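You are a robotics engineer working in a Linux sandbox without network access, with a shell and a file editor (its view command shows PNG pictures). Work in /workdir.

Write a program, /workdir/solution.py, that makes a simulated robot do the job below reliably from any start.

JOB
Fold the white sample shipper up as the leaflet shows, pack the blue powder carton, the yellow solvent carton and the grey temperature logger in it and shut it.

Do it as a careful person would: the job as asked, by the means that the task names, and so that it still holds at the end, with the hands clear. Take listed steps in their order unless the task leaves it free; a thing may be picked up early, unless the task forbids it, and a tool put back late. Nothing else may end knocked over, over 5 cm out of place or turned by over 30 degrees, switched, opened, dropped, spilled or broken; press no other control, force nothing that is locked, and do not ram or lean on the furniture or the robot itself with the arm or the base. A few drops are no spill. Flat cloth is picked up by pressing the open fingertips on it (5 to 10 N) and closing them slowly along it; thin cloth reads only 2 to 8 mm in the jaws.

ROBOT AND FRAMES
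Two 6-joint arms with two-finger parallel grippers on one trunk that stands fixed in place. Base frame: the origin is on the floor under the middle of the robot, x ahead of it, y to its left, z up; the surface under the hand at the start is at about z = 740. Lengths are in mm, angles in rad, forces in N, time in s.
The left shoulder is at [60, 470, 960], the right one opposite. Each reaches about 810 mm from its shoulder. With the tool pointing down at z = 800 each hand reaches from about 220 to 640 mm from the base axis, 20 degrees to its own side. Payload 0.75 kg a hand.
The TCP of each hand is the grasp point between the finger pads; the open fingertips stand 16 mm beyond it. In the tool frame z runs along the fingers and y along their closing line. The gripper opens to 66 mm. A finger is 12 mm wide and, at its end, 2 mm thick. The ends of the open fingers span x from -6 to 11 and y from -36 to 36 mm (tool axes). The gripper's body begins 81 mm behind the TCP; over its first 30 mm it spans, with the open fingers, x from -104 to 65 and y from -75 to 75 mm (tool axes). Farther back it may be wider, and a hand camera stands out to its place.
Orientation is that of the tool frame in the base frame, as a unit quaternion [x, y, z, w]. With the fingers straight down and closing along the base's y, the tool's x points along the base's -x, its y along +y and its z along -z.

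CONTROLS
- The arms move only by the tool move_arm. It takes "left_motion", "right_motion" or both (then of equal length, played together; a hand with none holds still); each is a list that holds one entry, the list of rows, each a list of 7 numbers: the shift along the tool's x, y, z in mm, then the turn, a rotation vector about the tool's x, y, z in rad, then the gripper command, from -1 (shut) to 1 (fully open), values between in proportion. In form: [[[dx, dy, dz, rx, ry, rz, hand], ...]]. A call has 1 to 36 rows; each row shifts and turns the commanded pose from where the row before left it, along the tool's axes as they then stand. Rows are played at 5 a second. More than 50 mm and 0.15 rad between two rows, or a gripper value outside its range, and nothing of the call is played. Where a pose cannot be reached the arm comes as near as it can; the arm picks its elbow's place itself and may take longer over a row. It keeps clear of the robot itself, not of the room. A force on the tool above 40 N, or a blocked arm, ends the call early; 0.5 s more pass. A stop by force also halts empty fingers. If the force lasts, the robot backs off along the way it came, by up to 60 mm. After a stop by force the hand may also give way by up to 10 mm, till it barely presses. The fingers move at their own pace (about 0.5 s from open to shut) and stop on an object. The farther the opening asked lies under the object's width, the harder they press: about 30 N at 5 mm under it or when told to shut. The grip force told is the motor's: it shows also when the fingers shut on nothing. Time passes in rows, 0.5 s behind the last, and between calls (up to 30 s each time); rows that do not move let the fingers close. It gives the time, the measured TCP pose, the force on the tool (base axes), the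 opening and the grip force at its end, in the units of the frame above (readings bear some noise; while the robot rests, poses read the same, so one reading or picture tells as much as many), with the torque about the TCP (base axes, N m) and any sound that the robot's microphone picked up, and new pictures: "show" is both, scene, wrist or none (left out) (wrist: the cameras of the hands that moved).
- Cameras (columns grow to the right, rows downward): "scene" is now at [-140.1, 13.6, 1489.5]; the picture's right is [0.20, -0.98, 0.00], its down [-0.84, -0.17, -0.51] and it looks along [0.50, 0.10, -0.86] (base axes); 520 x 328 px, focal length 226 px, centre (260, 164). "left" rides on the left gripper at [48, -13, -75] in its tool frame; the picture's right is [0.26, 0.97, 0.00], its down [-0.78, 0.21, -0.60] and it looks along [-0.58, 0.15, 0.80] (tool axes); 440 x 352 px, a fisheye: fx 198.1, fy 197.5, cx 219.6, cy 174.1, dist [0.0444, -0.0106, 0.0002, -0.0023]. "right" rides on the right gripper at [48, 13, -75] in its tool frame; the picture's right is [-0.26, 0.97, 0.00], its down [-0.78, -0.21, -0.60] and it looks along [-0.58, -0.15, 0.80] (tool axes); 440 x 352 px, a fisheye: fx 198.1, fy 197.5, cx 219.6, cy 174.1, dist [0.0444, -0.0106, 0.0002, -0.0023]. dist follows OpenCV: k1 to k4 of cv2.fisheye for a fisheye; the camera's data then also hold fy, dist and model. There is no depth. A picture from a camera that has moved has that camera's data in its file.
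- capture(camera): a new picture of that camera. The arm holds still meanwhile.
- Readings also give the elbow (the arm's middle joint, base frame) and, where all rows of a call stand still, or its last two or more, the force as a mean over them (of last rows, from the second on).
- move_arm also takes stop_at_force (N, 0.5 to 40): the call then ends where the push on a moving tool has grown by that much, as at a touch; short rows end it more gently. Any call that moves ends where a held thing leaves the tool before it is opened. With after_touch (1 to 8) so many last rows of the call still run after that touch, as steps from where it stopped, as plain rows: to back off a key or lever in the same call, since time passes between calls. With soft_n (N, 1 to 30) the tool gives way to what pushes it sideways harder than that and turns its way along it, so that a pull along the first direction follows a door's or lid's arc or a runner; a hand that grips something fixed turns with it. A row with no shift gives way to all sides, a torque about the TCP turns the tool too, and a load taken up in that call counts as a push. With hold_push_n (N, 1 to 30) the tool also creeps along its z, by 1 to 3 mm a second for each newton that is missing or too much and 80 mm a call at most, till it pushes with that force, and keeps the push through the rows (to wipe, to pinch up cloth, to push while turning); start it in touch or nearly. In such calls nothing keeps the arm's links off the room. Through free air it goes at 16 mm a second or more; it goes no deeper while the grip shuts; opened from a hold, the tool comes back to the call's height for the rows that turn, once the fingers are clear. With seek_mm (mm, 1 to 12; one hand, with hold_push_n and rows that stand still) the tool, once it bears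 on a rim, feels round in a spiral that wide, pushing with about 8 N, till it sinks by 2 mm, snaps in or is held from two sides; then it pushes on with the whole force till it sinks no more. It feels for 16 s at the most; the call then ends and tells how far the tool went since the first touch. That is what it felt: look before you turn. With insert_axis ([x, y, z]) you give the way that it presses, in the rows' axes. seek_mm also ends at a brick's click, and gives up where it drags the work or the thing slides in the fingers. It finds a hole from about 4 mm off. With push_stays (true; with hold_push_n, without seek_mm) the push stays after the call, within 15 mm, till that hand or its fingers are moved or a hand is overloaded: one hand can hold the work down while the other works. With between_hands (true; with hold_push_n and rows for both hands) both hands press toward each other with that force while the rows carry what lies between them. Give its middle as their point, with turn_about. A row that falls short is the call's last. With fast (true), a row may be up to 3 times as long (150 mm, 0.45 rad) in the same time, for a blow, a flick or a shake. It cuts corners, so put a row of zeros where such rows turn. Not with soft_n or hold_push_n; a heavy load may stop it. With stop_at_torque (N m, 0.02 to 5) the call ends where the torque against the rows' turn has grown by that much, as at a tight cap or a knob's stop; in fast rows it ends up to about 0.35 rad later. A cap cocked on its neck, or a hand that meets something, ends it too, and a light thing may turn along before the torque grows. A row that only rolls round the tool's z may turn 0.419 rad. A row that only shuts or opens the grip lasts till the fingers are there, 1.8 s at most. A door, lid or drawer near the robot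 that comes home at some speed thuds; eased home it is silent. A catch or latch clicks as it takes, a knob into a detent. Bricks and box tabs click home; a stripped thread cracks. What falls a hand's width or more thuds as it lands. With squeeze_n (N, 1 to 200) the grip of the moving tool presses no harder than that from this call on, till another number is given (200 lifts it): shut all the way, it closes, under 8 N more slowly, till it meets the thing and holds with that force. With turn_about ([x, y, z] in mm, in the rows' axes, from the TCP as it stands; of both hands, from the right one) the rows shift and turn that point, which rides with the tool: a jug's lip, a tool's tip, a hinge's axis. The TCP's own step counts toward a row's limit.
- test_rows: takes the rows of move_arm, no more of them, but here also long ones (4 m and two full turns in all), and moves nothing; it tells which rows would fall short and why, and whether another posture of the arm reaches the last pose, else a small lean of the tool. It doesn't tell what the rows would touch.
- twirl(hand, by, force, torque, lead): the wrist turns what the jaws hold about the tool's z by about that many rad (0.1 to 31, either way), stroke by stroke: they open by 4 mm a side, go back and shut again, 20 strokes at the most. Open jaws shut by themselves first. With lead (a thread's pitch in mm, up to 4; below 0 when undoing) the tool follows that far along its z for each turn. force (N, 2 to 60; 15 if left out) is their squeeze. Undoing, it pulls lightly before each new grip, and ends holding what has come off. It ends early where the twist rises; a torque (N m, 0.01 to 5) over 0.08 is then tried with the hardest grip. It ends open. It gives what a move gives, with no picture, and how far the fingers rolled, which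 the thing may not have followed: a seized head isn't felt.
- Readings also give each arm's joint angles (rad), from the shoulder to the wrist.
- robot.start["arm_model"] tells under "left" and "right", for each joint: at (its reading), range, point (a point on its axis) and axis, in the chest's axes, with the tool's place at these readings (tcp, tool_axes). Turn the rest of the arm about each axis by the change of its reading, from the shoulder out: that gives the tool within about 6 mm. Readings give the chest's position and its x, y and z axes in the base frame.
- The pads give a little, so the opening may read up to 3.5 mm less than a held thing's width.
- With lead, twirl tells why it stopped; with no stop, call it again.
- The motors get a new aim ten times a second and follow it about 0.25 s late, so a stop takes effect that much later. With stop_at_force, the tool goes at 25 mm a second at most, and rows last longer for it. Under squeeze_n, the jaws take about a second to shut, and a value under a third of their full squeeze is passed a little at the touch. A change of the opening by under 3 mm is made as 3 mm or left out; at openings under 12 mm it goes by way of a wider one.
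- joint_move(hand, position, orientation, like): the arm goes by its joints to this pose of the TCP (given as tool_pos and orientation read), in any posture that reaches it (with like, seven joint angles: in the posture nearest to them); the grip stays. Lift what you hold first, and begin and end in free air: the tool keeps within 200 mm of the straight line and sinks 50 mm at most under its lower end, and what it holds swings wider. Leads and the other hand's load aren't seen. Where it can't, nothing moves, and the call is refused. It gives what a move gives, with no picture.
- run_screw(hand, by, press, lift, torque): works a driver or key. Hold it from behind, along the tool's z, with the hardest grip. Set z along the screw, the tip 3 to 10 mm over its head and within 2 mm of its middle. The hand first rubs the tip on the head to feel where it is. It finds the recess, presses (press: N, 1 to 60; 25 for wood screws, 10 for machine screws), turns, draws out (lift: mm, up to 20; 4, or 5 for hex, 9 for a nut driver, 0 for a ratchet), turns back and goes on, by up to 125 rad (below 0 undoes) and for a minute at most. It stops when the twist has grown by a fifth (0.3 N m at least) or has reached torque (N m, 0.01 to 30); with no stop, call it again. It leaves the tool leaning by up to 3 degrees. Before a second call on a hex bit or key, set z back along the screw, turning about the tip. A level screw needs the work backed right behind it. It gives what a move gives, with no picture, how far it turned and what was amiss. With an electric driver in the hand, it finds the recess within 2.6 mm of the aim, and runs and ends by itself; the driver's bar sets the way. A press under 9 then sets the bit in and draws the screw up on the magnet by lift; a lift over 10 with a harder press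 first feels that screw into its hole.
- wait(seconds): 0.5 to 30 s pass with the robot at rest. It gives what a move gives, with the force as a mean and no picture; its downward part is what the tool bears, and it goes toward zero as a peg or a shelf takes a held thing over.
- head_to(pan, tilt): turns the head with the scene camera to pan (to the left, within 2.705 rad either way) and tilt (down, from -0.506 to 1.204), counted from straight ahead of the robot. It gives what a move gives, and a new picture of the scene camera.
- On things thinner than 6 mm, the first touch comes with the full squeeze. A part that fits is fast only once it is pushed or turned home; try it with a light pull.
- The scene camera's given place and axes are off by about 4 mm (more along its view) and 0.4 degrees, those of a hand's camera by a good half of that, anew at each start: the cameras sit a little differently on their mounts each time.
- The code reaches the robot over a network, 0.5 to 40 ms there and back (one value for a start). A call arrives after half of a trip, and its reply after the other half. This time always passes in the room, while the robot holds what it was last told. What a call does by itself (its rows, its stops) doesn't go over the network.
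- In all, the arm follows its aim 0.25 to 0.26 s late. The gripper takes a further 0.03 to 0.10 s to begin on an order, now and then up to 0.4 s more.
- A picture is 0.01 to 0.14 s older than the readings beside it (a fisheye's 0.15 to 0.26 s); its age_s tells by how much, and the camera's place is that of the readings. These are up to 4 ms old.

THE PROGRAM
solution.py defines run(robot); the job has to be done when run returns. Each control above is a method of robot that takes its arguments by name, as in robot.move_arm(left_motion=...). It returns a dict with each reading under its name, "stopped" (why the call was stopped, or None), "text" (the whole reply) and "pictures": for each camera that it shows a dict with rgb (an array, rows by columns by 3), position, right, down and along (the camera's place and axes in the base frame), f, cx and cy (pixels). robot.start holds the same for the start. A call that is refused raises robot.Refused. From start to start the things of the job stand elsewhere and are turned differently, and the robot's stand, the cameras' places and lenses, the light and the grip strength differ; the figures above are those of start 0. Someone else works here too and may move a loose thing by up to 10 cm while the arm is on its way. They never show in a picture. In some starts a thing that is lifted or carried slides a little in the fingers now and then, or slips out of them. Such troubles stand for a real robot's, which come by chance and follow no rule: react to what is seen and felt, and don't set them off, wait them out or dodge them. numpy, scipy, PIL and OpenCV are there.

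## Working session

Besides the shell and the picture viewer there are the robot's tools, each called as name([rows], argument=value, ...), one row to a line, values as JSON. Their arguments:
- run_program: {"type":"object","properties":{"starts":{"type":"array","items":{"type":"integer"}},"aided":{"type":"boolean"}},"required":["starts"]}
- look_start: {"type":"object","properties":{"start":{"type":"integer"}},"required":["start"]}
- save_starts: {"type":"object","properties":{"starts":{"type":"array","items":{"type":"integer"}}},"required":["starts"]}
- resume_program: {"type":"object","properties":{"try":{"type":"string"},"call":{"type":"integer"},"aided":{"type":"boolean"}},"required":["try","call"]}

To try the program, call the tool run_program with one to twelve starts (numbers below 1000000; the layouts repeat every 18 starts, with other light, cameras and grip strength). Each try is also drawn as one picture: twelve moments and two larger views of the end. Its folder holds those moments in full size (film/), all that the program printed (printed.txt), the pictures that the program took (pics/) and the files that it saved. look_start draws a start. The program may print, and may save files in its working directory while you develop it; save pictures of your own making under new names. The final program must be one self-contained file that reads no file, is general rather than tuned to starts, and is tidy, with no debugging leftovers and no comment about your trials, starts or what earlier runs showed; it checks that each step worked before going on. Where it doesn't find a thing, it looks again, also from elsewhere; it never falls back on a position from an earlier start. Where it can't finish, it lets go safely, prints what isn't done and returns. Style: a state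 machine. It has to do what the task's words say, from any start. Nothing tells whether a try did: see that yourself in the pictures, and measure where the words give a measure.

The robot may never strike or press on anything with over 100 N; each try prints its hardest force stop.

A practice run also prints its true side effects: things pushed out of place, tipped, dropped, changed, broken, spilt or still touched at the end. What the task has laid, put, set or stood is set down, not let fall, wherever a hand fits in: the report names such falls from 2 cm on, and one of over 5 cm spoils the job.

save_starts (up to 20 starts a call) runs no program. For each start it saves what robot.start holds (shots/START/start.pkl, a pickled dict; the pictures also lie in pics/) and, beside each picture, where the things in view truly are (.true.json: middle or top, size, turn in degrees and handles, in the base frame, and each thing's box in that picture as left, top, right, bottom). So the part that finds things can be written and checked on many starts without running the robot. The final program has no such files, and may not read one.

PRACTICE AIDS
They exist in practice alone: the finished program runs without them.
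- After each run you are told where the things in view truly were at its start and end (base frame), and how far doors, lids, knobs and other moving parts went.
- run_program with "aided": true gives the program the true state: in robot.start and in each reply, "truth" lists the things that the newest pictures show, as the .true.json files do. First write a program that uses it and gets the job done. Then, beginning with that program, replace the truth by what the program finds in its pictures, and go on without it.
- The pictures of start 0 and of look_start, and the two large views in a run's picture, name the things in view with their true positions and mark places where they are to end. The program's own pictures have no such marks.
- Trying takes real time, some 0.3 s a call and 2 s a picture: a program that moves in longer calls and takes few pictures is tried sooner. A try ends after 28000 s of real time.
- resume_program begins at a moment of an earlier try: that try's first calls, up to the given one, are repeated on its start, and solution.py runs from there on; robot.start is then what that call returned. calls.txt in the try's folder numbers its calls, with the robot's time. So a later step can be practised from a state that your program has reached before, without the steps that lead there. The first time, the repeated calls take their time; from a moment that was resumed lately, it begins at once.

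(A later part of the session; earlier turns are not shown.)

```bash
cd /workdir && cat fin/c_arm.py fin/d_cell.py
```

```text
# ---------------------------------------------------------------------------- the arms

OPEN = 66.0
TIP = np.array([5.0, 0.0, 16.0])
PLATE_EDGE, PLATE_TOP = 185.0, 832.0
NO_FORCE = np.zeros(3)


class Setback(Exception):
    """A step has not worked."""


class Unreachable(Setback):
    """A planned motion is beyond the arm, or its way is not free."""


def pointing(heading, lean=(0, 0)):
    """Fingers down, the tool's x toward the heading, and the wrist leaning toward x and y."""
    return rot([-lean[1], lean[0], 0]) @ rz(heading) @ np.diag([1.0, -1.0, -1.0])


def tips_at(point, R, beside=0):
    """The tool pose that has the fingertips' middle, or a spot beside it on the closing line, at a point."""
    return Pose(np.asarray(point) - R @ (TIP + [0, beside, 0]), R)


def steps_to(first, last, step):
    """Evenly spaced values that lead from the first to the last, without the first."""
    return np.linspace(first, last, max(1, int(np.ceil(abs(last - first) / step))) + 1)[1:]


def cuboid(xs, ys, zs):
    return np.array(list(itertools.product(xs, ys, zs)), float)


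@functools.lru_cache(maxsize=None)
def hand_shape(width):
    """The gripper in its tool frame: the faces of its convex parts, and points all over them."""
    finger = np.vstack([cuboid((0, 10), (0, 2), (16,)), cuboid((-26, 28), (0, 28), (-55,)),
                        cuboid((-22, 20), (4, 26), (-80,))]) + [0, width / 2, 0]
    parts = [finger, finger * [1, -1, 1],
             cuboid((-18, 15), (-75, 75), (-103, -80)), cuboid((-35, 22), (-28, 28), (-215, -95)),
             cuboid((-104, -35), (-22, 22), (-142, -97)), cuboid((15, 64), (-24, 24), (-96, -70))]
    between = np.array([a + (b - a) * k / 8 for part in parts for a, b in itertools.combinations(part, 2)
                        for k in range(1, 8)])
    between = between[np.unique((between / 14).round(), axis=0, return_index=True)[1]]
    return [np.unique(ConvexHull(part).equations.round(4), axis=0) for part in parts], np.vstack(parts + [between])


class Arm:
    """One arm's planned state, and the commands that get its soft, sticky joints there.

    Joint angles are kept as they would read; `offsets` lead from them to the true angles.
    """

    STIFFNESS = np.array([146, 250, 230, 60, 100, 10.4]) * RAD
    SAG = np.array([0, 0.19, 0.12, 1.0, 0.4, 0])
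    DRY_FRICTION = np.array([0.13, 0.38, 0.36, 0.1, 0.2, 0.1])
    LOAD_FRICTION = np.array([0, 0.105, 0, 0, 0, 0])

    def __init__(self, side):
        self.side, self.sign = side, SIGN[side]
        self.offsets, self.slip = np.zeros(6), np.zeros(6)
        self.q = self.command = None
        self.width, self.force = OPEN, NO_FORCE
        self.rest = Pose((290, -450 * self.sign, 1000), pointing(180))

    def path(self):
        return Path(self)

    def pose_at(self, q):
        return forward(self.side, q + self.offsets)

    def solve(self, pose):
        q = inverse(self.side, pose)
        if q is None or (q - self.offsets < JOINT_LOW).any() or (q - self.offsets > JOINT_HIGH).any():
            raise Unreachable(f'the {self.side} arm does not reach {pose.p.round()}')
        return q - self.offsets

    def jacobian(self, q, point=TIP):
        """How a point of the tool moves, and how the tool turns, with each joint (per radian)."""
        tool, axes, origins = chain(self.side, q + self.offsets)
        return np.vstack([np.cross(axes, tool @ point - origins).T, axes.T])

    def points(self):
        """Points all over the hand and the forearm."""
        tool, _, origins = chain(self.side, self.q + self.offsets)
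        forearm = np.linspace(origins[2], origins[3], 15)[:, None] + cuboid(*[(-22, 22)] * 3)
        return np.vstack([tool @ hand_shape(2 * round(self.width / 2))[1], forearm.reshape(-1, 3)])

    def clearance(self, q, width, points):
        """The gap between the hand or forearm and these points, the robot's plate or the table."""
        tool, _, origins = chain(self.side, q + self.offsets)
        faces, own = hand_shape(2 * round(width / 2))
        placed = tool @ own
        gaps = [np.maximum(placed[:, 0] - PLATE_EDGE, placed[:, 2] - PLATE_TOP).min() + 10,
                placed[own[:, 2] < -50, 2].min() - TABLE]
        local = tool.inverse() @ points
        local = local[np.linalg.norm(local - [0, 0, -100], axis=1) < 190]
        gaps += [(local @ part[:, :3].T + part[:, 3]).max(1).min(initial=60) for part in faces]
        way = unit(origins[3] - origins[2])
        nearest = origins[2] + np.clip((points - origins[2]) @ way, 0, FOREARM)[:, None] * way
        return min(*gaps, np.linalg.norm(points - nearest, axis=1).min(initial=100) - 35)

    def aim(self, q, force, lead):
        """The pose to command so that the arm stands at q and its fingertips exert the force."""
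        self.slip = np.clip(self.slip + lead + (q - self.q) / 0.1, -1, 1)
        self.q, self.force = q, force
        tool, axes, origins = chain(self.side, q)
        masses = ((1, origins[1:3].mean(0), 0.8), (2, origins[2:4].mean(0), 0.7), (5, origins[3] + tool.R[:, 2] * 70, 0.9))
        weight = sum(np.cross(axes, centre - origins)[:, 2] * (np.arange(6) <= link) * mass
                     for link, centre, mass in masses) * -9.81e-3
        push = force @ self.jacobian(q)[:3] / 1000
        friction = self.slip * (self.DRY_FRICTION + self.LOAD_FRICTION * abs(weight - push))
        return forward(self.side, q - self.SAG * weight + push / self.STIFFNESS + friction)

    def row(self, target, width):
        step = self.command.inverse() @ target
        self.command, self.width = target, width
        return [float(value) for value in (*step.p, *rotvec(step.R) * RAD, 2 * width / OPEN - 1)]


class Path:
    """A motion of one arm, built up row by row: joint angles, opening and force at the fingertips."""

    def __init__(self, arm):
        self.arm, self.q, self.width, self.force = arm, arm.q, arm.width, arm.force
        self.steps = []

    @property
    def pose(self):
        return self.arm.pose_at(self.q)

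    def _add(self, q, lead=0):
        self.q = q
        self.steps.append((q, self.width, self.force, lead))

    def to(self, pose, force=None):
        """One row to a pose close by."""
        q = self.arm.solve(pose)
        if abs(q - self.q).max() > 60:
            raise Unreachable(f'the {self.arm.side} wrist would flip over')
        self.force = self.force if force is None else np.array(force, float)
        self._add(q)
        return self

    def line(self, pose, step=25, force=None):
        start, first = self.pose, self.force
        shift, turn = start.distance(pose)
        for part in steps_to(0, 1, 1 / max(shift / step, turn / min(6.3, 0.57 * step), 1)):
            self.to(start.toward(pose, part), None if force is None else first + (force - first) * part)
        return self

    def by(self, shift, step=25):
        return self.line(self.pose.shifted(shift), step)

    def back(self, distance):
        """Withdraw along the fingers."""
        return self.by(-distance * self.pose.R[:, 2])

    def swing(self, pose):
        """Go to a pose by the joints."""
        start, goal = self.q, self.arm.solve(pose)
        poses = [self.arm.pose_at(q) for q in np.linspace(start, goal, 9)]
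        pace = (np.array([a.distance(b) for a, b in zip(poses, poses[1:])]) / [40, 7.8]).max()
        for part in steps_to(0, 1, 1 / max(8 * pace, 1)):
            self._add(start + (goal - start) * part)
        return self

    def grip(self, width, rows=0):
        self.width = width
        return self.pause(rows)

    def press(self, force, rows=3):
        for value in np.linspace(self.force, force, rows + 1)[1:]:
            self.force = value
            self._add(self.q)
        return self

    def ease(self, way, rows):
        """Take up the joints' friction for a motion that will set off this way."""
        lead = np.sign(np.linalg.solve(self.arm.jacobian(self.q), [*way, 0, 0, 0]).round(5)) * 2 / rows
        for _ in range(rows):
            self._add(self.q, lead)
        return self

    def pause(self, rows):
        for _ in range(rows):
            self._add(self.q)
        return self

    def gaps(self, points):
        return np.array([self.arm.clearance(q, width, points) for q, width, _, _ in self.steps])


class Rig:
    """Plays paths on the robot and keeps its newest readings."""

    def __init__(self, robot):
        self.robot, self.reply, self.clicks = robot, robot.start, 0
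        self.left, self.right = self.arms = Arm('left'), Arm('right')

    def call(self, name, **arguments):
        try:
            reply = getattr(self.robot, name)(**arguments)
        except self.robot.Refused as refusal:
            raise Unreachable(str(refusal)) from None
        self.reply = {**self.reply, **reply}
        self.clicks += sum(line.count('click') for line in reply['text'].splitlines() if line.startswith('heard'))
        return reply

    def joints(self, arm):
        return np.delete(self.reply[arm.side + '_joint angles'], 2) / RAD

    def tool(self, arm):
        """Where the tool truly is, by the readings."""
        return arm.pose_at(self.joints(arm))

    def opening(self, arm):
        return self.reply[arm.side + '_width']

    def settle(self, arm, pose):
        """Go to a pose in free air by the robot's own planner, which makes the commanded pose known."""
        like = np.insert(arm.solve(pose), 2, 0) * RAD
        self.call('joint_move', hand=arm.side, position=pose.p.tolist(),
                  orientation=Rotation.from_matrix(pose.R).as_quat().tolist(), like=like.tolist())
        arm.command, arm.q, arm.force, arm.slip = pose, self.joints(arm), NO_FORCE, np.zeros(6)

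    def regain(self, arm, width):
        """After a move that ended early: set the opening, draw back from wherever the hand is, and settle."""
        tool, grip = read_tool(self.reply, arm.side), 2 * width / OPEN - 1
        away = unit(tool.R[2] - UP) * 15 * (tool.p[2] < TABLE + 190)
        rows = [[0, 0, 0, 0, 0, 0, grip]] * 4 + [[*away.tolist(), 0, 0, 0, grip]] * 5
        self.call('move_arm', squeeze_n=200, **{arm.side + '_motion': [rows]})
        arm.width = width
        try:
            self.settle(arm, read_tool(self.reply, arm.side).shifted(12 * UP))
        except Unreachable:
            self.settle(arm, arm.rest)

    def play(self, *paths, show='none', **options):
        length = max(len(path.steps) for path in paths)
        motions = {path.arm.side + '_motion': [] for path in paths}
        for steps in zip(*(path.pause(length - len(path.steps)).steps for path in paths)):
            moves = [(path.arm, path.arm.command, path.arm.aim(q, force, lead), width)
                     for path, (q, width, force, lead) in zip(paths, steps)]
            pieces = int((np.array([start.distance(end) for _, start, end, _ in moves]) / [49, 8.5]).max()) + 1
            for (arm, start, end, width), rows in zip(moves, motions.values()):
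                rows += [arm.row(start.toward(end, (k + 1) / pieces), width) for k in range(pieces)]
        length = len(rows)
        for first in range(0, length, 36):
            reply = self.call('move_arm', show=show if first + 36 >= length else 'none', **options,
                              **{name: [rows[first:first + 36]] for name, rows in motions.items()})
            short = [line for line in reply['text'].splitlines() if 'out of reach' in line]
            if reply['stopped'] or short:
                raise Setback(f"a move ended early: {reply['stopped'] or short[0]}")
        return reply

    def wait(self, seconds):
        self.call('wait', seconds=seconds)
# ---------------------------------------------------------------------------- looking and moving about

HEAD_PANS, HEAD_TILT = (0.1, -0.3, 0.5), 0.9
POSE_KEYS = ('x', 'y', 'yaw')


class Workcell:
    """What is known of the things on the table, and the looks and moves that all steps share."""

    def __init__(self, robot):
        self.rig = Rig(robot)
        self.left, self.right = self.rig.arms
        self.eyes = Eyes(robot.start)
        self.box = Body('shipper', SHIPPER, CARD)
        self.items = {}
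        self.table = None

    def views(self, reply):
        return {camera: self.eyes.view(camera, picture) for camera, picture in reply['pictures'].items()}

    def look(self, *paths):
        """Play the paths, let the arms come to rest and take pictures."""
        length = max(len(path.steps) for path in paths) + 3
        return self.views(self.rig.play(*(path.pause(length - len(path.steps)) for path in paths), show='both'))

    def overview(self, pan=HEAD_PANS[0]):
        return self.views(self.rig.call('head_to', pan=pan, tilt=HEAD_TILT))['scene']

    def vantage_views(self):
        """Views of the table from one place after another."""
        for pan in HEAD_PANS:
            yield self.overview(pan)
        for arm, x in itertools.product(self.rig.arms[::-1], (300, 450)):
            place = Pose((x, -270 * arm.sign, 960), pointing(110 * -arm.sign))
            view = self.look(self.route(arm, place))[arm.side]
            self.withdraw()
            yield view

    def track(self, views, guesses=({},), slack=4):
        """Fit the shipper to the views, from each guess at some of its hinges, and keep the best fit."""
        trials = []
        for guess in guesses:
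            box = self.box.copy()
            box.loosen(('x', 'y'), slack)
            box.loosen(['yaw'], slack / 2)
            box.loosen(box.hinges, 0.5)
            box.expect(guess, 6)
            matched = self.eyes.fit(box, list(views.values()))
            against = sum(Outline(view, box).agreement(view)[1] for view in views.values())
            trials.append((matched - 2 * against, box))
        score, box = max(trials, key=lambda trial: trial[0])
        if score < 15:
            raise Setback('the shipper is not where it was expected')
        self.box = box

    def find_box(self, view, reach, turn):
        """Search for the shipper within a reach and a turn of where it was expected."""
        found = search(view, self.box, self.box['yaw'] + np.arange(-turn, turn + 1, 5), grid(reach, 6))
        if not found or found[0][0] < 10:
            raise Setback('the shipper is not to be seen')
        self.box.expect(dict(zip(POSE_KEYS, found[0][1:])), 6)
        self.track({view.camera: view})

    def find_items(self, names):
        """Find these items on the table, looking from elsewhere for those that do not show."""
        missing = list(names)
        for view in self.vantage_views():
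            for name in list(missing):
                item = make_item(name)
                if find_item(view, item, self.table, self.box):
                    self.items[name] = item
                    missing.remove(name)
            if not missing:
                return
        raise Setback(f'the {missing[0]} is not to be seen')

    def viewpoints(self, arm, count):
        """Poses, as unlike each other as can be, from which a hand's camera sees the blank."""
        middle, mount = self.box.pose @ BLANK_MIDDLE, self.eyes.mounts[arm.side]
        home, obstacles, options = bearing(shoulder(arm.side) - middle), self.obstacles(arm), []
        leans = [(0, 0)] + [25 * level(home + turn)[:2] for turn in (-90, 0, 90, 180)]
        for distance, turn, lean in itertools.product((230, 310, 400, 480), range(-105, 106, 35), leans):
            R = pointing(home + turn, lean)
            pose = Pose(middle - R @ (mount.R[:, 2] * distance + mount.p), R)
            try:
                q = arm.solve(pose)
            except Unreachable:
                continue
            if pose.p[2] > TABLE + 90 and arm.clearance(q, OPEN, obstacles) > 40:
                options.append((distance, q, pose))
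        options = [option for option in options if option[0] <= options[min(len(options) - 1, 30)][0]]
        chosen = options[:1]
        while len(chosen) < min(count, len(options)):
            chosen.append(max(options, key=lambda option: min(
                np.linalg.norm((option[1] - other[1]) * [3, 2, 2, 1, 1, 0.5]) for other in chosen)))
        return [pose for _, _, pose in sorted(chosen, key=lambda option: option[1][5])]

    def calibrate(self, count):
        """Learn the errors of joints and cameras from views of the flat blank."""
        views = []
        for arm in self.rig.arms:
            for pose in self.viewpoints(arm, count):
                reply = self.rig.play(self.route(arm, pose, OPEN).pause(3), show='wrist')
                views.append(self.views(reply)[arm.side])
            self.withdraw()
        before, scene = self.box.pose, self.overview()
        self.track({'scene': scene})
        if max(self.box.pose.distance(before)) > 5:
            raise Setback('the blank has moved')
        views = [view for view in views if align(view, self.box)]
        self.box.expect({key: self.box[key] for key in POSE_KEYS}, 20)
        self.eyes.fit(self.box, [scene] + views, (14, 10, 6, 3, 2, 2), learn=True)
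        self.take_offsets()

    def take_offsets(self):
        for arm in self.rig.arms:
            arm.offsets = self.eyes.joint_offsets(arm.side)

    def feel(self, arm, height, beside=0):
        """Learn from a fingertip that rests on a surface of known height."""
        tool, corners = self.rig.tool(arm), cuboid((0, 10), (beside - 1, beside + 1), (16,))
        lowest = corners[(tool @ corners)[:, 2].argmin()]
        miss = TABLE + height - (tool @ lowest)[2]
        if abs(miss) < 10:
            self.eyes.learn_height(arm.side, arm.jacobian(self.rig.joints(arm), lowest)[2] * RAD, miss)
            self.take_offsets()

    def obstacles(self, arm, besides=None):
        other = self.left if arm is self.right else self.right
        things = [item.points() for name, item in self.items.items() if name != besides]
        raised = self.box.points()
        return np.vstack([other.points(), self.table.wall, raised[raised[:, 2] > TABLE + 6], *things])

    def route(self, arm, goal, width=None):
        """A free path through the air."""
        start, obstacles, best = arm.path().pose, self.obstacles(arm), (0, None)
        width = arm.width if width is None else width
        detours = [[], [goal.shifted(60 * UP)], [start.shifted(60 * UP)], [start.shifted(60 * UP), goal.shifted(60 * UP)],
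                   [Pose(goal @ [0, 0, -70], goal.R)], [start.shifted(130 * UP), goal.shifted(130 * UP)],
                   [arm.rest], [start.shifted(60 * UP), arm.rest, Pose(goal @ [0, 0, -70], goal.R)]]
        at_ends = min(arm.clearance(q, width, obstacles) for q in (arm.q, arm.solve(goal)))
        for detour in detours:
            path = arm.path().grip(width)
            try:
                for pose in detour + [goal]:
                    path.swing(pose)
            except Unreachable:
                continue
            gap = path.gaps(obstacles).min()
            if gap >= min(20, at_ends - 1):
                return path
            best = max(best, (gap, path), key=lambda entry: entry[0])
        if best[1] is None:
            raise Unreachable(f'the {arm.side} hand has no free way to {goal.p.round()}')
        return best[1]

    def withdraw(self):
        """Take both hands to their places of rest."""
        away = [arm for arm in self.rig.arms if max(arm.path().pose.distance(arm.rest)) > 30]
        if away:
            self.rig.play(*(self.route(arm, arm.rest) for arm in away))

    def over(self, point, heading, lean=(0, 0), beside=0):
        """A pose with the fingers down, given in the box frame."""
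        return self.box.pose @ tips_at(point, pointing(heading, lean), beside)

    def hold_down(self, arm, spot, heading, lean, push=20):
        """Press the card on the table with the shut fingertips."""
        at = lambda height: self.over((*spot, height), heading, lean)
        self.track(self.look(self.route(arm, at(70), 0)))
        self.rig.play(arm.path().line(at(15)).line(at(CARD), 6).press(-push * UP), squeeze_n=200)

    def lift_off(self, *arms):
        self.rig.play(*(arm.path().press(NO_FORCE, 2).back(60) for arm in arms))
```

```bash
cd /workdir && sed -n 50,120p fin/b_vis.py
```

```text
        area = np.zeros(red.shape, np.uint8)
        area[on_work_area[:, 1], on_work_area[:, 0]] = 1
        likely &= cv2.dilate(area, np.ones((5, 5), np.uint8)) > 0
        if likely.sum() < 300:
            self.table = self.card = self.blue = self.yellow = np.zeros(red.shape, np.float32)
            return
        likely &= green > 0.65 * np.percentile(green[likely], 80)
        colour = np.median(smooth[likely], axis=0)
        tint = np.log(colour[1] / colour[0])
        cyan, cold = cyan / tint, cold - np.log(colour[2] / colour[1])
        self.blue, self.yellow = ramp(cold, 0.12, 0.25) * ramp(blue / colour[2], 0.5, 0.7), ramp(-cold, 0.25, 0.5)
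        self.yellow *= ramp(red / colour[0], 0.8, 1.2)
        self.table = ramp(cyan, 0.5, 0.8) * ramp(abs(cold), 0.2, 0.1) * ramp(green / colour[1], 0.4, 0.55)
        self.card = ramp(cyan, 0.7, 0.45) * ramp(red / colour[0], 1.1, 1.4)

    def project(self, points):
        local = (points - self.pose.p) @ self.pose.R
        across = np.hypot(local[..., 0], local[..., 1]) + 1e-9
        angle = np.minimum(np.arctan2(across, local[..., 2]), 1.45)
        if self.fisheye is None:
            radius = np.tan(angle)
        else:
            radius = angle * np.polyval([*self.fisheye[::-1], 1], angle ** 2)
        return self.centre + self.focal * local[..., :2] * (radius / across)[..., None]

    def from_above(self, mask):
        """A mask laid out on the table's plane."""
        return sample(mask, self.project(MAP_POINTS))

    def shadow(self, points):
        """Where points appear to lie on the table's plane."""
        rays = points - self.pose.p
        return self.pose.p + rays * (TABLE - self.pose.p[2]) / np.minimum(rays[..., 2:], -1)


def face_light(frame, eye):
    """How bright the face of a panel that the eye sees should be, and whether that is its inner face."""
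    inner = (eye - frame.p) @ frame.R[:, 2] > 0
    rising = frame.R[2, 2] if inner else -frame.R[2, 2]
    return (BRIGHT if rising > 0.5 else DIM if inner and rising > -0.35 else DARK), inner


def first_hit(body, frames, eye, points):
    """Along the rays through the points: how far the first panel lies (1 at the point), and its light."""
    depth, light = np.full(len(points), np.inf), np.full(len(points), DARK)
    for panel, (mask, corner) in body.stencils.items():
        shade, inner = face_light(frames[panel], eye)
        origin, rays = frames[panel].inverse() @ eye, (points - eye) @ frames[panel].R
        reach = (body.thickness * inner - origin[2]) / np.where(abs(rays[:, 2]) < 1e-6, 1e-6, rays[:, 2])
        spots = np.clip(origin[:2] + rays[:, :2] * reach[:, None] - corner, -9, 999)
        hit = (sample(mask, spots) > 0.3) & (reach > 0) & (reach < depth)
        depth[hit], light[hit] = reach[hit], shade
    return depth, light


class Outline:
    """Points on a body's visible edges in a view, each with the way from bright to dark in the picture."""

    def __init__(self, view, body, changes=None):
        frames, eye = body.frames(changes), view.pose.p
        parts = []
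        for index, (panel, (rim, ways, cut)) in enumerate(body.rims.items()):
            frame = frames[panel]
            shade, inner = face_light(frame, eye)
            near, far = (frame @ (rim + UP * body.thickness * top) for top in (inner, not inner))
            parts.append((near, far, ways @ frame.R.T, np.cross(ways, UP) @ frame.R.T, cut,
                          np.full(len(rim), shade), np.full(len(rim), index)))
        near, far, ways, outs, cut, shade, panels = (np.concatenate(column) for column in zip(*parts))
        sideways = unit(np.cross(near - eye, ways))
        sideways *= np.sign((sideways * outs).sum(1))[:, None]
        pixel = np.linalg.norm(near - eye, axis=1) / view.focal[0]
```

```bash
cd /workdir && cat fin/e_ops.py harness.py
```

```text
# ---------------------------------------------------------------------------- handling card and items

SPRING_BACK = 0.6
SETTING_TIME = 8
RIM_Y, RIM_Z = -55.6, 46.0


class SideWall:
    """Raises a side wall off the table, with the outer finger of an open hand on its far edge.

    The edge is too thin to get under, so the finger first grips it by friction and lifts it as far
    as it will go. That leaves a gap, and the next pass takes the wall all the way over.
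    """

    LENGTH, WIDTH, SQUEEZE, CREASE_TORQUE, Y = 43.5, 46, 4, 100, 15

    def __init__(self, cell, arm):
        self.cell, self.rig, self.arm = cell, cell.rig, arm
        self.panel, self.floor = arm.side + ' side', 0.0

    def finger(self, out, up, width=WIDTH, lean=8):
        """The pose with the outer fingertip so far out from the crease and above the table."""
        sign = self.arm.sign
        return self.cell.over((sign * (86.5 + out), self.Y, self.floor + up), -90, (sign * lean, 0), -sign * width / 2)

    def force(self, angle, inward, around):
        """A force along the wall toward its crease, and round the crease."""
        out = self.arm.sign * level(self.cell.box['yaw'])
        return around * (UP * cos(angle) - out * sin(angle)) - inward * (out * cos(angle) + UP * sin(angle))

    def tip(self):
        """How far out and how high the outer fingertip is."""
        spot = self.rig.tool(self.arm) @ (TIP - [0, self.arm.sign * self.rig.opening(self.arm) / 2, 0])
        x, _, z = self.cell.box.pose.inverse() @ spot
        return abs(x) - 86.5, z

    def bite(self):
        """Set the finger on the table and close it against the edge."""
        edge = self.LENGTH * cos(self.cell.box[self.panel])
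        path = self.arm.path().grip(self.WIDTH).line(self.finger(edge + 7, 12)).line(self.finger(edge + 7, -1), 4)
        self.rig.play(path.press(-2 * UP, 2), squeeze_n=200)
        self.cell.feel(self.arm, 0, -self.arm.sign * (self.WIDTH / 2 + 1))
        self.floor = self.tip()[1]
        path = self.arm.path().grip(0).line(self.finger(edge + 1, 0), 2, self.force(0, 2 * self.SQUEEZE, -2.5))
        self.rig.play(path.pause(2), squeeze_n=self.SQUEEZE)

    def lift(self):
        path = self.arm.path().ease(UP, 3)
        for angle in (1, 3, 7, 13, 21, 30, 38, 45):
            around = self.CREASE_TORQUE / self.LENGTH * min(1, angle / 8) * max(0, 1 - angle / 40)
            path.line(self.finger(self.LENGTH * cos(angle), self.LENGTH * sin(angle)),
                      force=self.force(0, 2 * self.SQUEEZE, around))
        self.rig.play(path.pause(8))
        self.rig.play(self.arm.path().grip(OPEN).press(NO_FORCE, 2), squeeze_n=200)

    def turn_over(self, top=136):
        start, out = self.cell.box[self.panel], self.tip()[0]
        width, gap = min(self.rig.opening(self.arm) - 1, 50), self.LENGTH * sin(start)
        radius = min(np.hypot(out, gap), self.LENGTH + 2) - 1
        path = self.arm.path().grip(width).line(self.finger(out, 0, width), force=self.force(0, 4, -1)).ease(UP, 2)
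        for angle in (start + 2, start + 6, *steps_to(start + 6, max(78, start + 8), 8)):
            pose = self.finger(radius * cos(angle), radius * sin(angle) - gap, width, np.interp(angle, (25, 70), (8, 25)))
            path.line(pose, force=self.force(angle, 4 * max(0, 1 - angle / 50), self.CREASE_TORQUE / self.LENGTH))
        radius = self.LENGTH - 10
        behind = lambda angle: self.finger(radius * cos(angle), radius * sin(angle) + 1.5 - 1.5 * cos(angle), 20, 25)
        path.grip(20).line(behind(84), 6)
        for angle in steps_to(84, top, 7):
            path.line(behind(angle), force=self.force(angle, 0, self.CREASE_TORQUE / radius))
        self.rig.play(path, squeeze_n=200)
        self.rig.wait(SETTING_TIME)
        path, rest = self.arm.path(), SPRING_BACK * top
        for angle in steps_to(top, rest - 20, 14):
            path.line(behind(angle), force=self.force(angle, 0, self.CREASE_TORQUE / radius * max(0, angle - rest) / (top - rest)))
        self.rig.play(path)

    def work(self):
        """Make passes until the wall stands."""
        hover = lambda: self.finger(self.LENGTH + 7, 55)
        self.cell.track(self.cell.look(self.cell.route(self.arm, hover(), self.WIDTH)))
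        for _ in range(7):
            if self.cell.box[self.panel] > 70:
                return
            self.bite()
            if self.cell.box[self.panel] < 5:
                self.lift()
                angles = (0, 10, 22)
            else:
                self.turn_over()
                angles = (5, 25, 50, 80)
            views = self.cell.look(self.arm.path().grip(self.WIDTH).line(hover()))
            self.cell.track(views, [{self.panel: angle} for angle in angles])
        raise Setback(f'the {self.panel} stays down')


class Pinch:
    """A grip on a panel by its faces: where, which way the fingers point on the blank, and which is on top."""

    def __init__(self, cell, arm, panel, spot, way, flip):
        self.cell, self.arm, self.panel = cell, arm, panel
        axes = np.array([np.cross(UP * flip, level(way)), UP * flip, level(way)]).T
        self.grip = tips_at((*spot, CARD / 2), axes)

    def pose(self, changes=None, back=0):
        return self.cell.box.frames(changes)[self.panel] @ self.grip @ Pose((0, 0, -back))

    def take(self, width, carried=Pose()):
        """Slide the open fingers over the panel and shut them; `carried` is how the box is off the table."""
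        cell, arm = self.cell, self.arm
        route = cell.route(arm, carried @ self.pose(back=45), width)
        if max(carried.distance(Pose())) > 0:
            cell.rig.play(route)
        else:
            cell.track(cell.look(route))
        cell.rig.play(arm.path().line(carried @ self.pose(), 12).grip(0, 5), squeeze_n=200)
        if not 0.8 < cell.rig.opening(arm) < 5:
            raise Setback(f'the {self.panel} is not between the fingers')

    def release(self):
        """Open, draw back and look."""
        return self.cell.look(self.arm.path().grip(20, 3).back(45))

    def fold(self, top, posture):
        """Bend the panel far over till its crease has set, and let it go at its new rest."""
        cell, path = self.cell, self.arm.path()
        start, rest = cell.box[self.panel], SPRING_BACK * top
        path.line(self.pose(posture), 6)
        for angle in steps_to(start, top, 6):
            path.line(self.pose({**posture, self.panel: angle}))
        cell.rig.play(path)
        cell.rig.wait(SETTING_TIME)
        path = self.arm.path()
        for angle in steps_to(top, rest - 4, 6):
            path.line(self.pose({**posture, self.panel: angle}))
        cell.rig.play(path)
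        cell.box.loosen(posture, 3)
        cell.track(self.release(), [{self.panel: angle} for angle in (rest - 2, rest - 30, start)])


class Carry:
    """Takes an item by its long faces and sets it down at the first of some goals that can be reached."""

    LEANS = (0, 15, -15, 30, -30, 40, -40, 50, -50)

    def __init__(self, cell, arm, item, goals, height):
        self.cell, self.arm, self.item, self.height = cell, arm, item, height
        self.obstacles = cell.obstacles(arm, item.name)
        depth = min(10, item.thickness - 13)
        for lean, self.width, heading in itertools.product(self.LEANS, (60, 46), (0, 180)):
            self.grip = tips_at((-10 * sin(lean), 0, depth + 5 * abs(sin(lean))), pointing(heading, (lean, 0)))
            if self.possible(self.descent):
                for self.goal in goals:
                    if self.possible(self.transfer):
                        return
        raise Unreachable(f'the {arm.side} hand cannot move the {item.name}')

    def hover(self):
        return self.item.pose @ self.grip @ Pose((0, 0, -60))

    def possible(self, plan):
        try:
            path = self.arm.path().swing(self.hover())
            del path.steps[:]
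            return plan(path).gaps(self.obstacles).min() > 1.5
        except Unreachable:
            return False

    def descent(self, path):
        return path.grip(self.width).line(self.hover()).line(self.item.pose @ self.grip, 14).pause(1)

    def transfer(self, path, goal=None):
        goal = goal or self.goal
        above = lambda pose: Pose((*pose.p[:2], TABLE + self.height), pose.R) @ self.grip
        path.grip(ITEM_SIZES[self.item.name][1] + 7).line(above(self.item.pose), 16).line(above(goal), 30)
        return path.line(goal @ self.grip, 12).pause(1)

    def gripped(self):
        return abs(self.cell.rig.opening(self.arm) + 1.5 - ITEM_SIZES[self.item.name][1]) < 5

    def run(self):
        cell, rig, arm, item = self.cell, self.cell.rig, self.arm, self.item
        view, yaw = cell.look(cell.route(arm, self.hover(), self.width))[arm.side], item['yaw']
        if match_item(view, item, 21) < 0.5:
            raise Setback(f'the {item.name} is not where it was')
        item.state['yaw'] = yaw + wrap(item['yaw'] - yaw, 180)
        rig.play(self.descent(arm.path()).grip(0, 5), squeeze_n=200)
        if not self.gripped():
            raise Setback(f'the {item.name} is not between the fingers')
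        path = self.transfer(arm.path())
        path.steps = [(q, 0, force, lead) for q, _, force, lead in path.steps]
        rig.play(path)
        if not self.gripped():
            raise Setback(f'the {item.name} has slipped out')
        item.state.update(x=self.goal.p[0], y=self.goal.p[1], yaw=bearing(self.goal.R[:, 0]))
        return cell.look(arm.path().grip(ITEM_SIZES[item.name][1] + 7, 3).back(70))
# ---- practice harness: snapshots, truth against estimates
import pickle, sys, time, traceback
np.set_printoptions(precision=1, suppress=True, linewidth=250, legacy='1.25')
SHORT={'left side':'LS','right side':'RS','left front ear':'LFE','right front ear':'RFE','left back ear':'LBE','right back ear':'RBE','front wall':'FW','wall top':'WT','inner wall':'IW','back wall':'BW','lid':'LID','flap':'FL','left wing':'LW','right wing':'RW'}
TRUE_NAMES={'lid flap':'flap','left lid wing':'left wing','right lid wing':'right wing'}
ITEM_TRUE={'logger':'grey temperature logger','blue carton':'blue powder carton','yellow carton':'yellow solvent carton'}
H=dict(calls=0,truth={},off=np.zeros(2),t0=time.time())
def where(n=2):
    f=sys._getframe(2);out=[]
    while f:
        if f.f_code.co_name[0] not in '<_' and f.f_code.co_name not in('run','look','step','run_path'): out.append(f.f_code.co_name)
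        f=f.f_back
    return '.'.join(out[:n][::-1])
_call=Rig.call
def _c(self,name,**kw):
    H['calls']+=1;r=_call(self,name,**kw)
    for t in r.get('truth',[]): H['truth'][t['name']]=t
    for l in r['text'].splitlines():
        if l.startswith('heard'): print(H['calls'],where(),l)
    return r
Rig.call=_c
def true_angles():
    return {TRUE_NAMES.get(n[21:],n[21:]):t['now'] for n,t in H['truth'].items() if 'now' in t and n.startswith('white sample shipper')}
def report(cell,full=False):
    b=cell.box;t=H['truth'].get('white sample shipper')
    if t is None: return f"est {b['x']:.0f} {b['y']:.0f} {b['yaw']:.0f} "+' '.join(f'{SHORT[k]}{b[k]:.0f}' for k in SHORT if abs(b[k])>3)
    A=true_angles();last=H.setdefault('last',{});out=[]
    for k,a in A.items():
        if k in SHORT and (abs(a-last.get(k,0))>2.5 or abs(b[k]-a)>4 or full and abs(a)>3): out.append(f'{SHORT[k]}{a:.0f}({b[k]-a:+.0f})');last[k]=a
    z='' if t['centre'][2]<743 and not t['tilt'] else f" z{t['centre'][2]:.0f} tilt{t['tilt']}"
    return f"at {t['centre'][0]:.0f} {t['centre'][1]:.0f} {t['yaw']:.0f}{z} err {b['x']-t['centre'][0]:.0f} {b['y']-t['centre'][1]:.0f} {wrap(b['yaw']-t['yaw']):.0f} "+' '.join(out)
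_fit=Eyes.fit
def _f(self,body,views,*a,**k):
    n=_fit(self,body,views,*a,**k);H.setdefault('fits',[]).append(f"{n}-{sum(Outline(v,body).agreement(v)[1] for v in views):.0f}");return n
Eyes.fit=_f
_track=Workcell.track
def _t(self,views,*a,**k):
    H['fits']=[]
    try: _track(self,views,*a,**k)
    finally: print(H['calls'],where(),' '.join(H['fits']),report(self))
Workcell.track=_t
_cal=Workcell.calibrate
def _k(self,n):
    _cal(self,n);print(H['calls'],'cal',H['fits'][-1],report(self),self.left.offsets,self.right.offsets)
Workcell.calibrate=_k
_learn=Eyes.learn_height
def _l(self,side,slopes,miss): print(H['calls'],where(),side,'miss %.1f'%miss);_learn(self,side,slopes,miss)
Eyes.learn_height=_l
def item_err(it):
    t=H['truth'].get(ITEM_TRUE[it.name])
    return f"{it.name[:4]} {it['x']:.0f} {it['y']:.0f} {it['yaw']:.0f}"+(f" (err {it['x']-t['centre'][0]:.0f} {it['y']-t['centre'][1]:.0f} {wrap(it['yaw']-t['yaw'],180):.0f}{' TILT %d'%t['tilt'] if t['tilt'] else ''})" if t else '')
_items=Workcell.find_items
def _i(self,names):
    _items(self,names);print(H['calls'],'items',*[item_err(self.items[n]) for n in names])
Workcell.find_items=_i
_match=match_item
def match_item(view,item,reach,*a):
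    s=_match(view,item,reach,*a)
    if where(1) not in('find_item',) and view.camera!='scene': print(H['calls'],'match %.2f'%s,item_err(item))
    return s
_play=Rig.play
def _p(self,*paths,**k):
    w=where()
    if OPT.get('show') and any(s in w for s in OPT['show']): k['show']='both'
    r=_play(self,*paths,**k)
    if OPT.get('show') and any(s in w for s in OPT['show']):
        B=H['job'].box.pose.R.T;A=true_angles();last=H.setdefault('last',{});ch={SHORT[n]:round(a) for n,a in A.items() if n in SHORT and abs(a-last.get(n,0))>1.5};last.update({n:a for n,a in A.items() if n in SHORT and SHORT[n] in ch})
        t=H['truth'].get('white sample shipper',{})
        print(H['calls'],' >',w,*[f"{p.arm.side[0]} e{B@(self.tool(p.arm)@TIP-p.pose@TIP)} F{(B@self.reply[p.arm.side+'_contact_force']).round()} w{self.opening(p.arm)}" for p in paths],t.get('centre'),t.get('yaw'),ch or '')
    return r
Rig.play=_p
class _Pk(pickle.Pickler):
    def persistent_id(s,o):
        if o is H['robot']: return 'robot'
        if isinstance(o,type) and globals().get(o.__name__) is o: return o.__name__
class _Un(pickle.Unpickler):
    def persistent_load(s,k): return H['robot'] if k=='robot' else globals()[k]
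class Halt(Exception): pass
def _state(name):
    f=getattr(Job,name)
    def step(self):
        self.rig.reply={k:v for k,v in self.rig.reply.items() if k!='pictures'}
        _Pk(open(f"snap{H['calls']}.pkl",'wb')).dump((self,{k:H[k] for k in('calls','truth')}))
        print(f"== {H['calls']} {self.state.name} t={self.rig.reply['time_s']:.0f} real={time.time()-H['t0']:.0f}")
        if self.state.name in OPT.get('stop',''): raise Halt
        try: return f(self)
        except Setback as e:
            print(H['calls'],'SETBACK',[(x.name,x.lineno) for x in traceback.extract_tb(e.__traceback__)[1:] if x.name[0]!='_'][:4]);H['sb']=H.get('sb',0)+1
            if H['sb']>OPT.get('setbacks',4): print(e);raise Halt
            raise
    setattr(Job,name,step)
for _n in 'survey calibrate_arms clear place sides front_ears back_ears front_wall lock lid tucks pack shut check'.split(): _state(_n)
def run(robot):
    H['robot']=robot
    if OPT.get('resume'):
        job,h=_Un(open('/workdir/runs/'+OPT['resume']+'.pkl','rb')).load();H.update(h)
    else: job=Job(robot)
    H['job']=job
    if OPT.get('pre'): exec(OPT['pre'])
    try: job.run()
    except Halt: print('halted')
    print('END',f"t={job.rig.reply['time_s']:.0f} real={time.time()-H['t0']:.0f}",report(job,True))
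```

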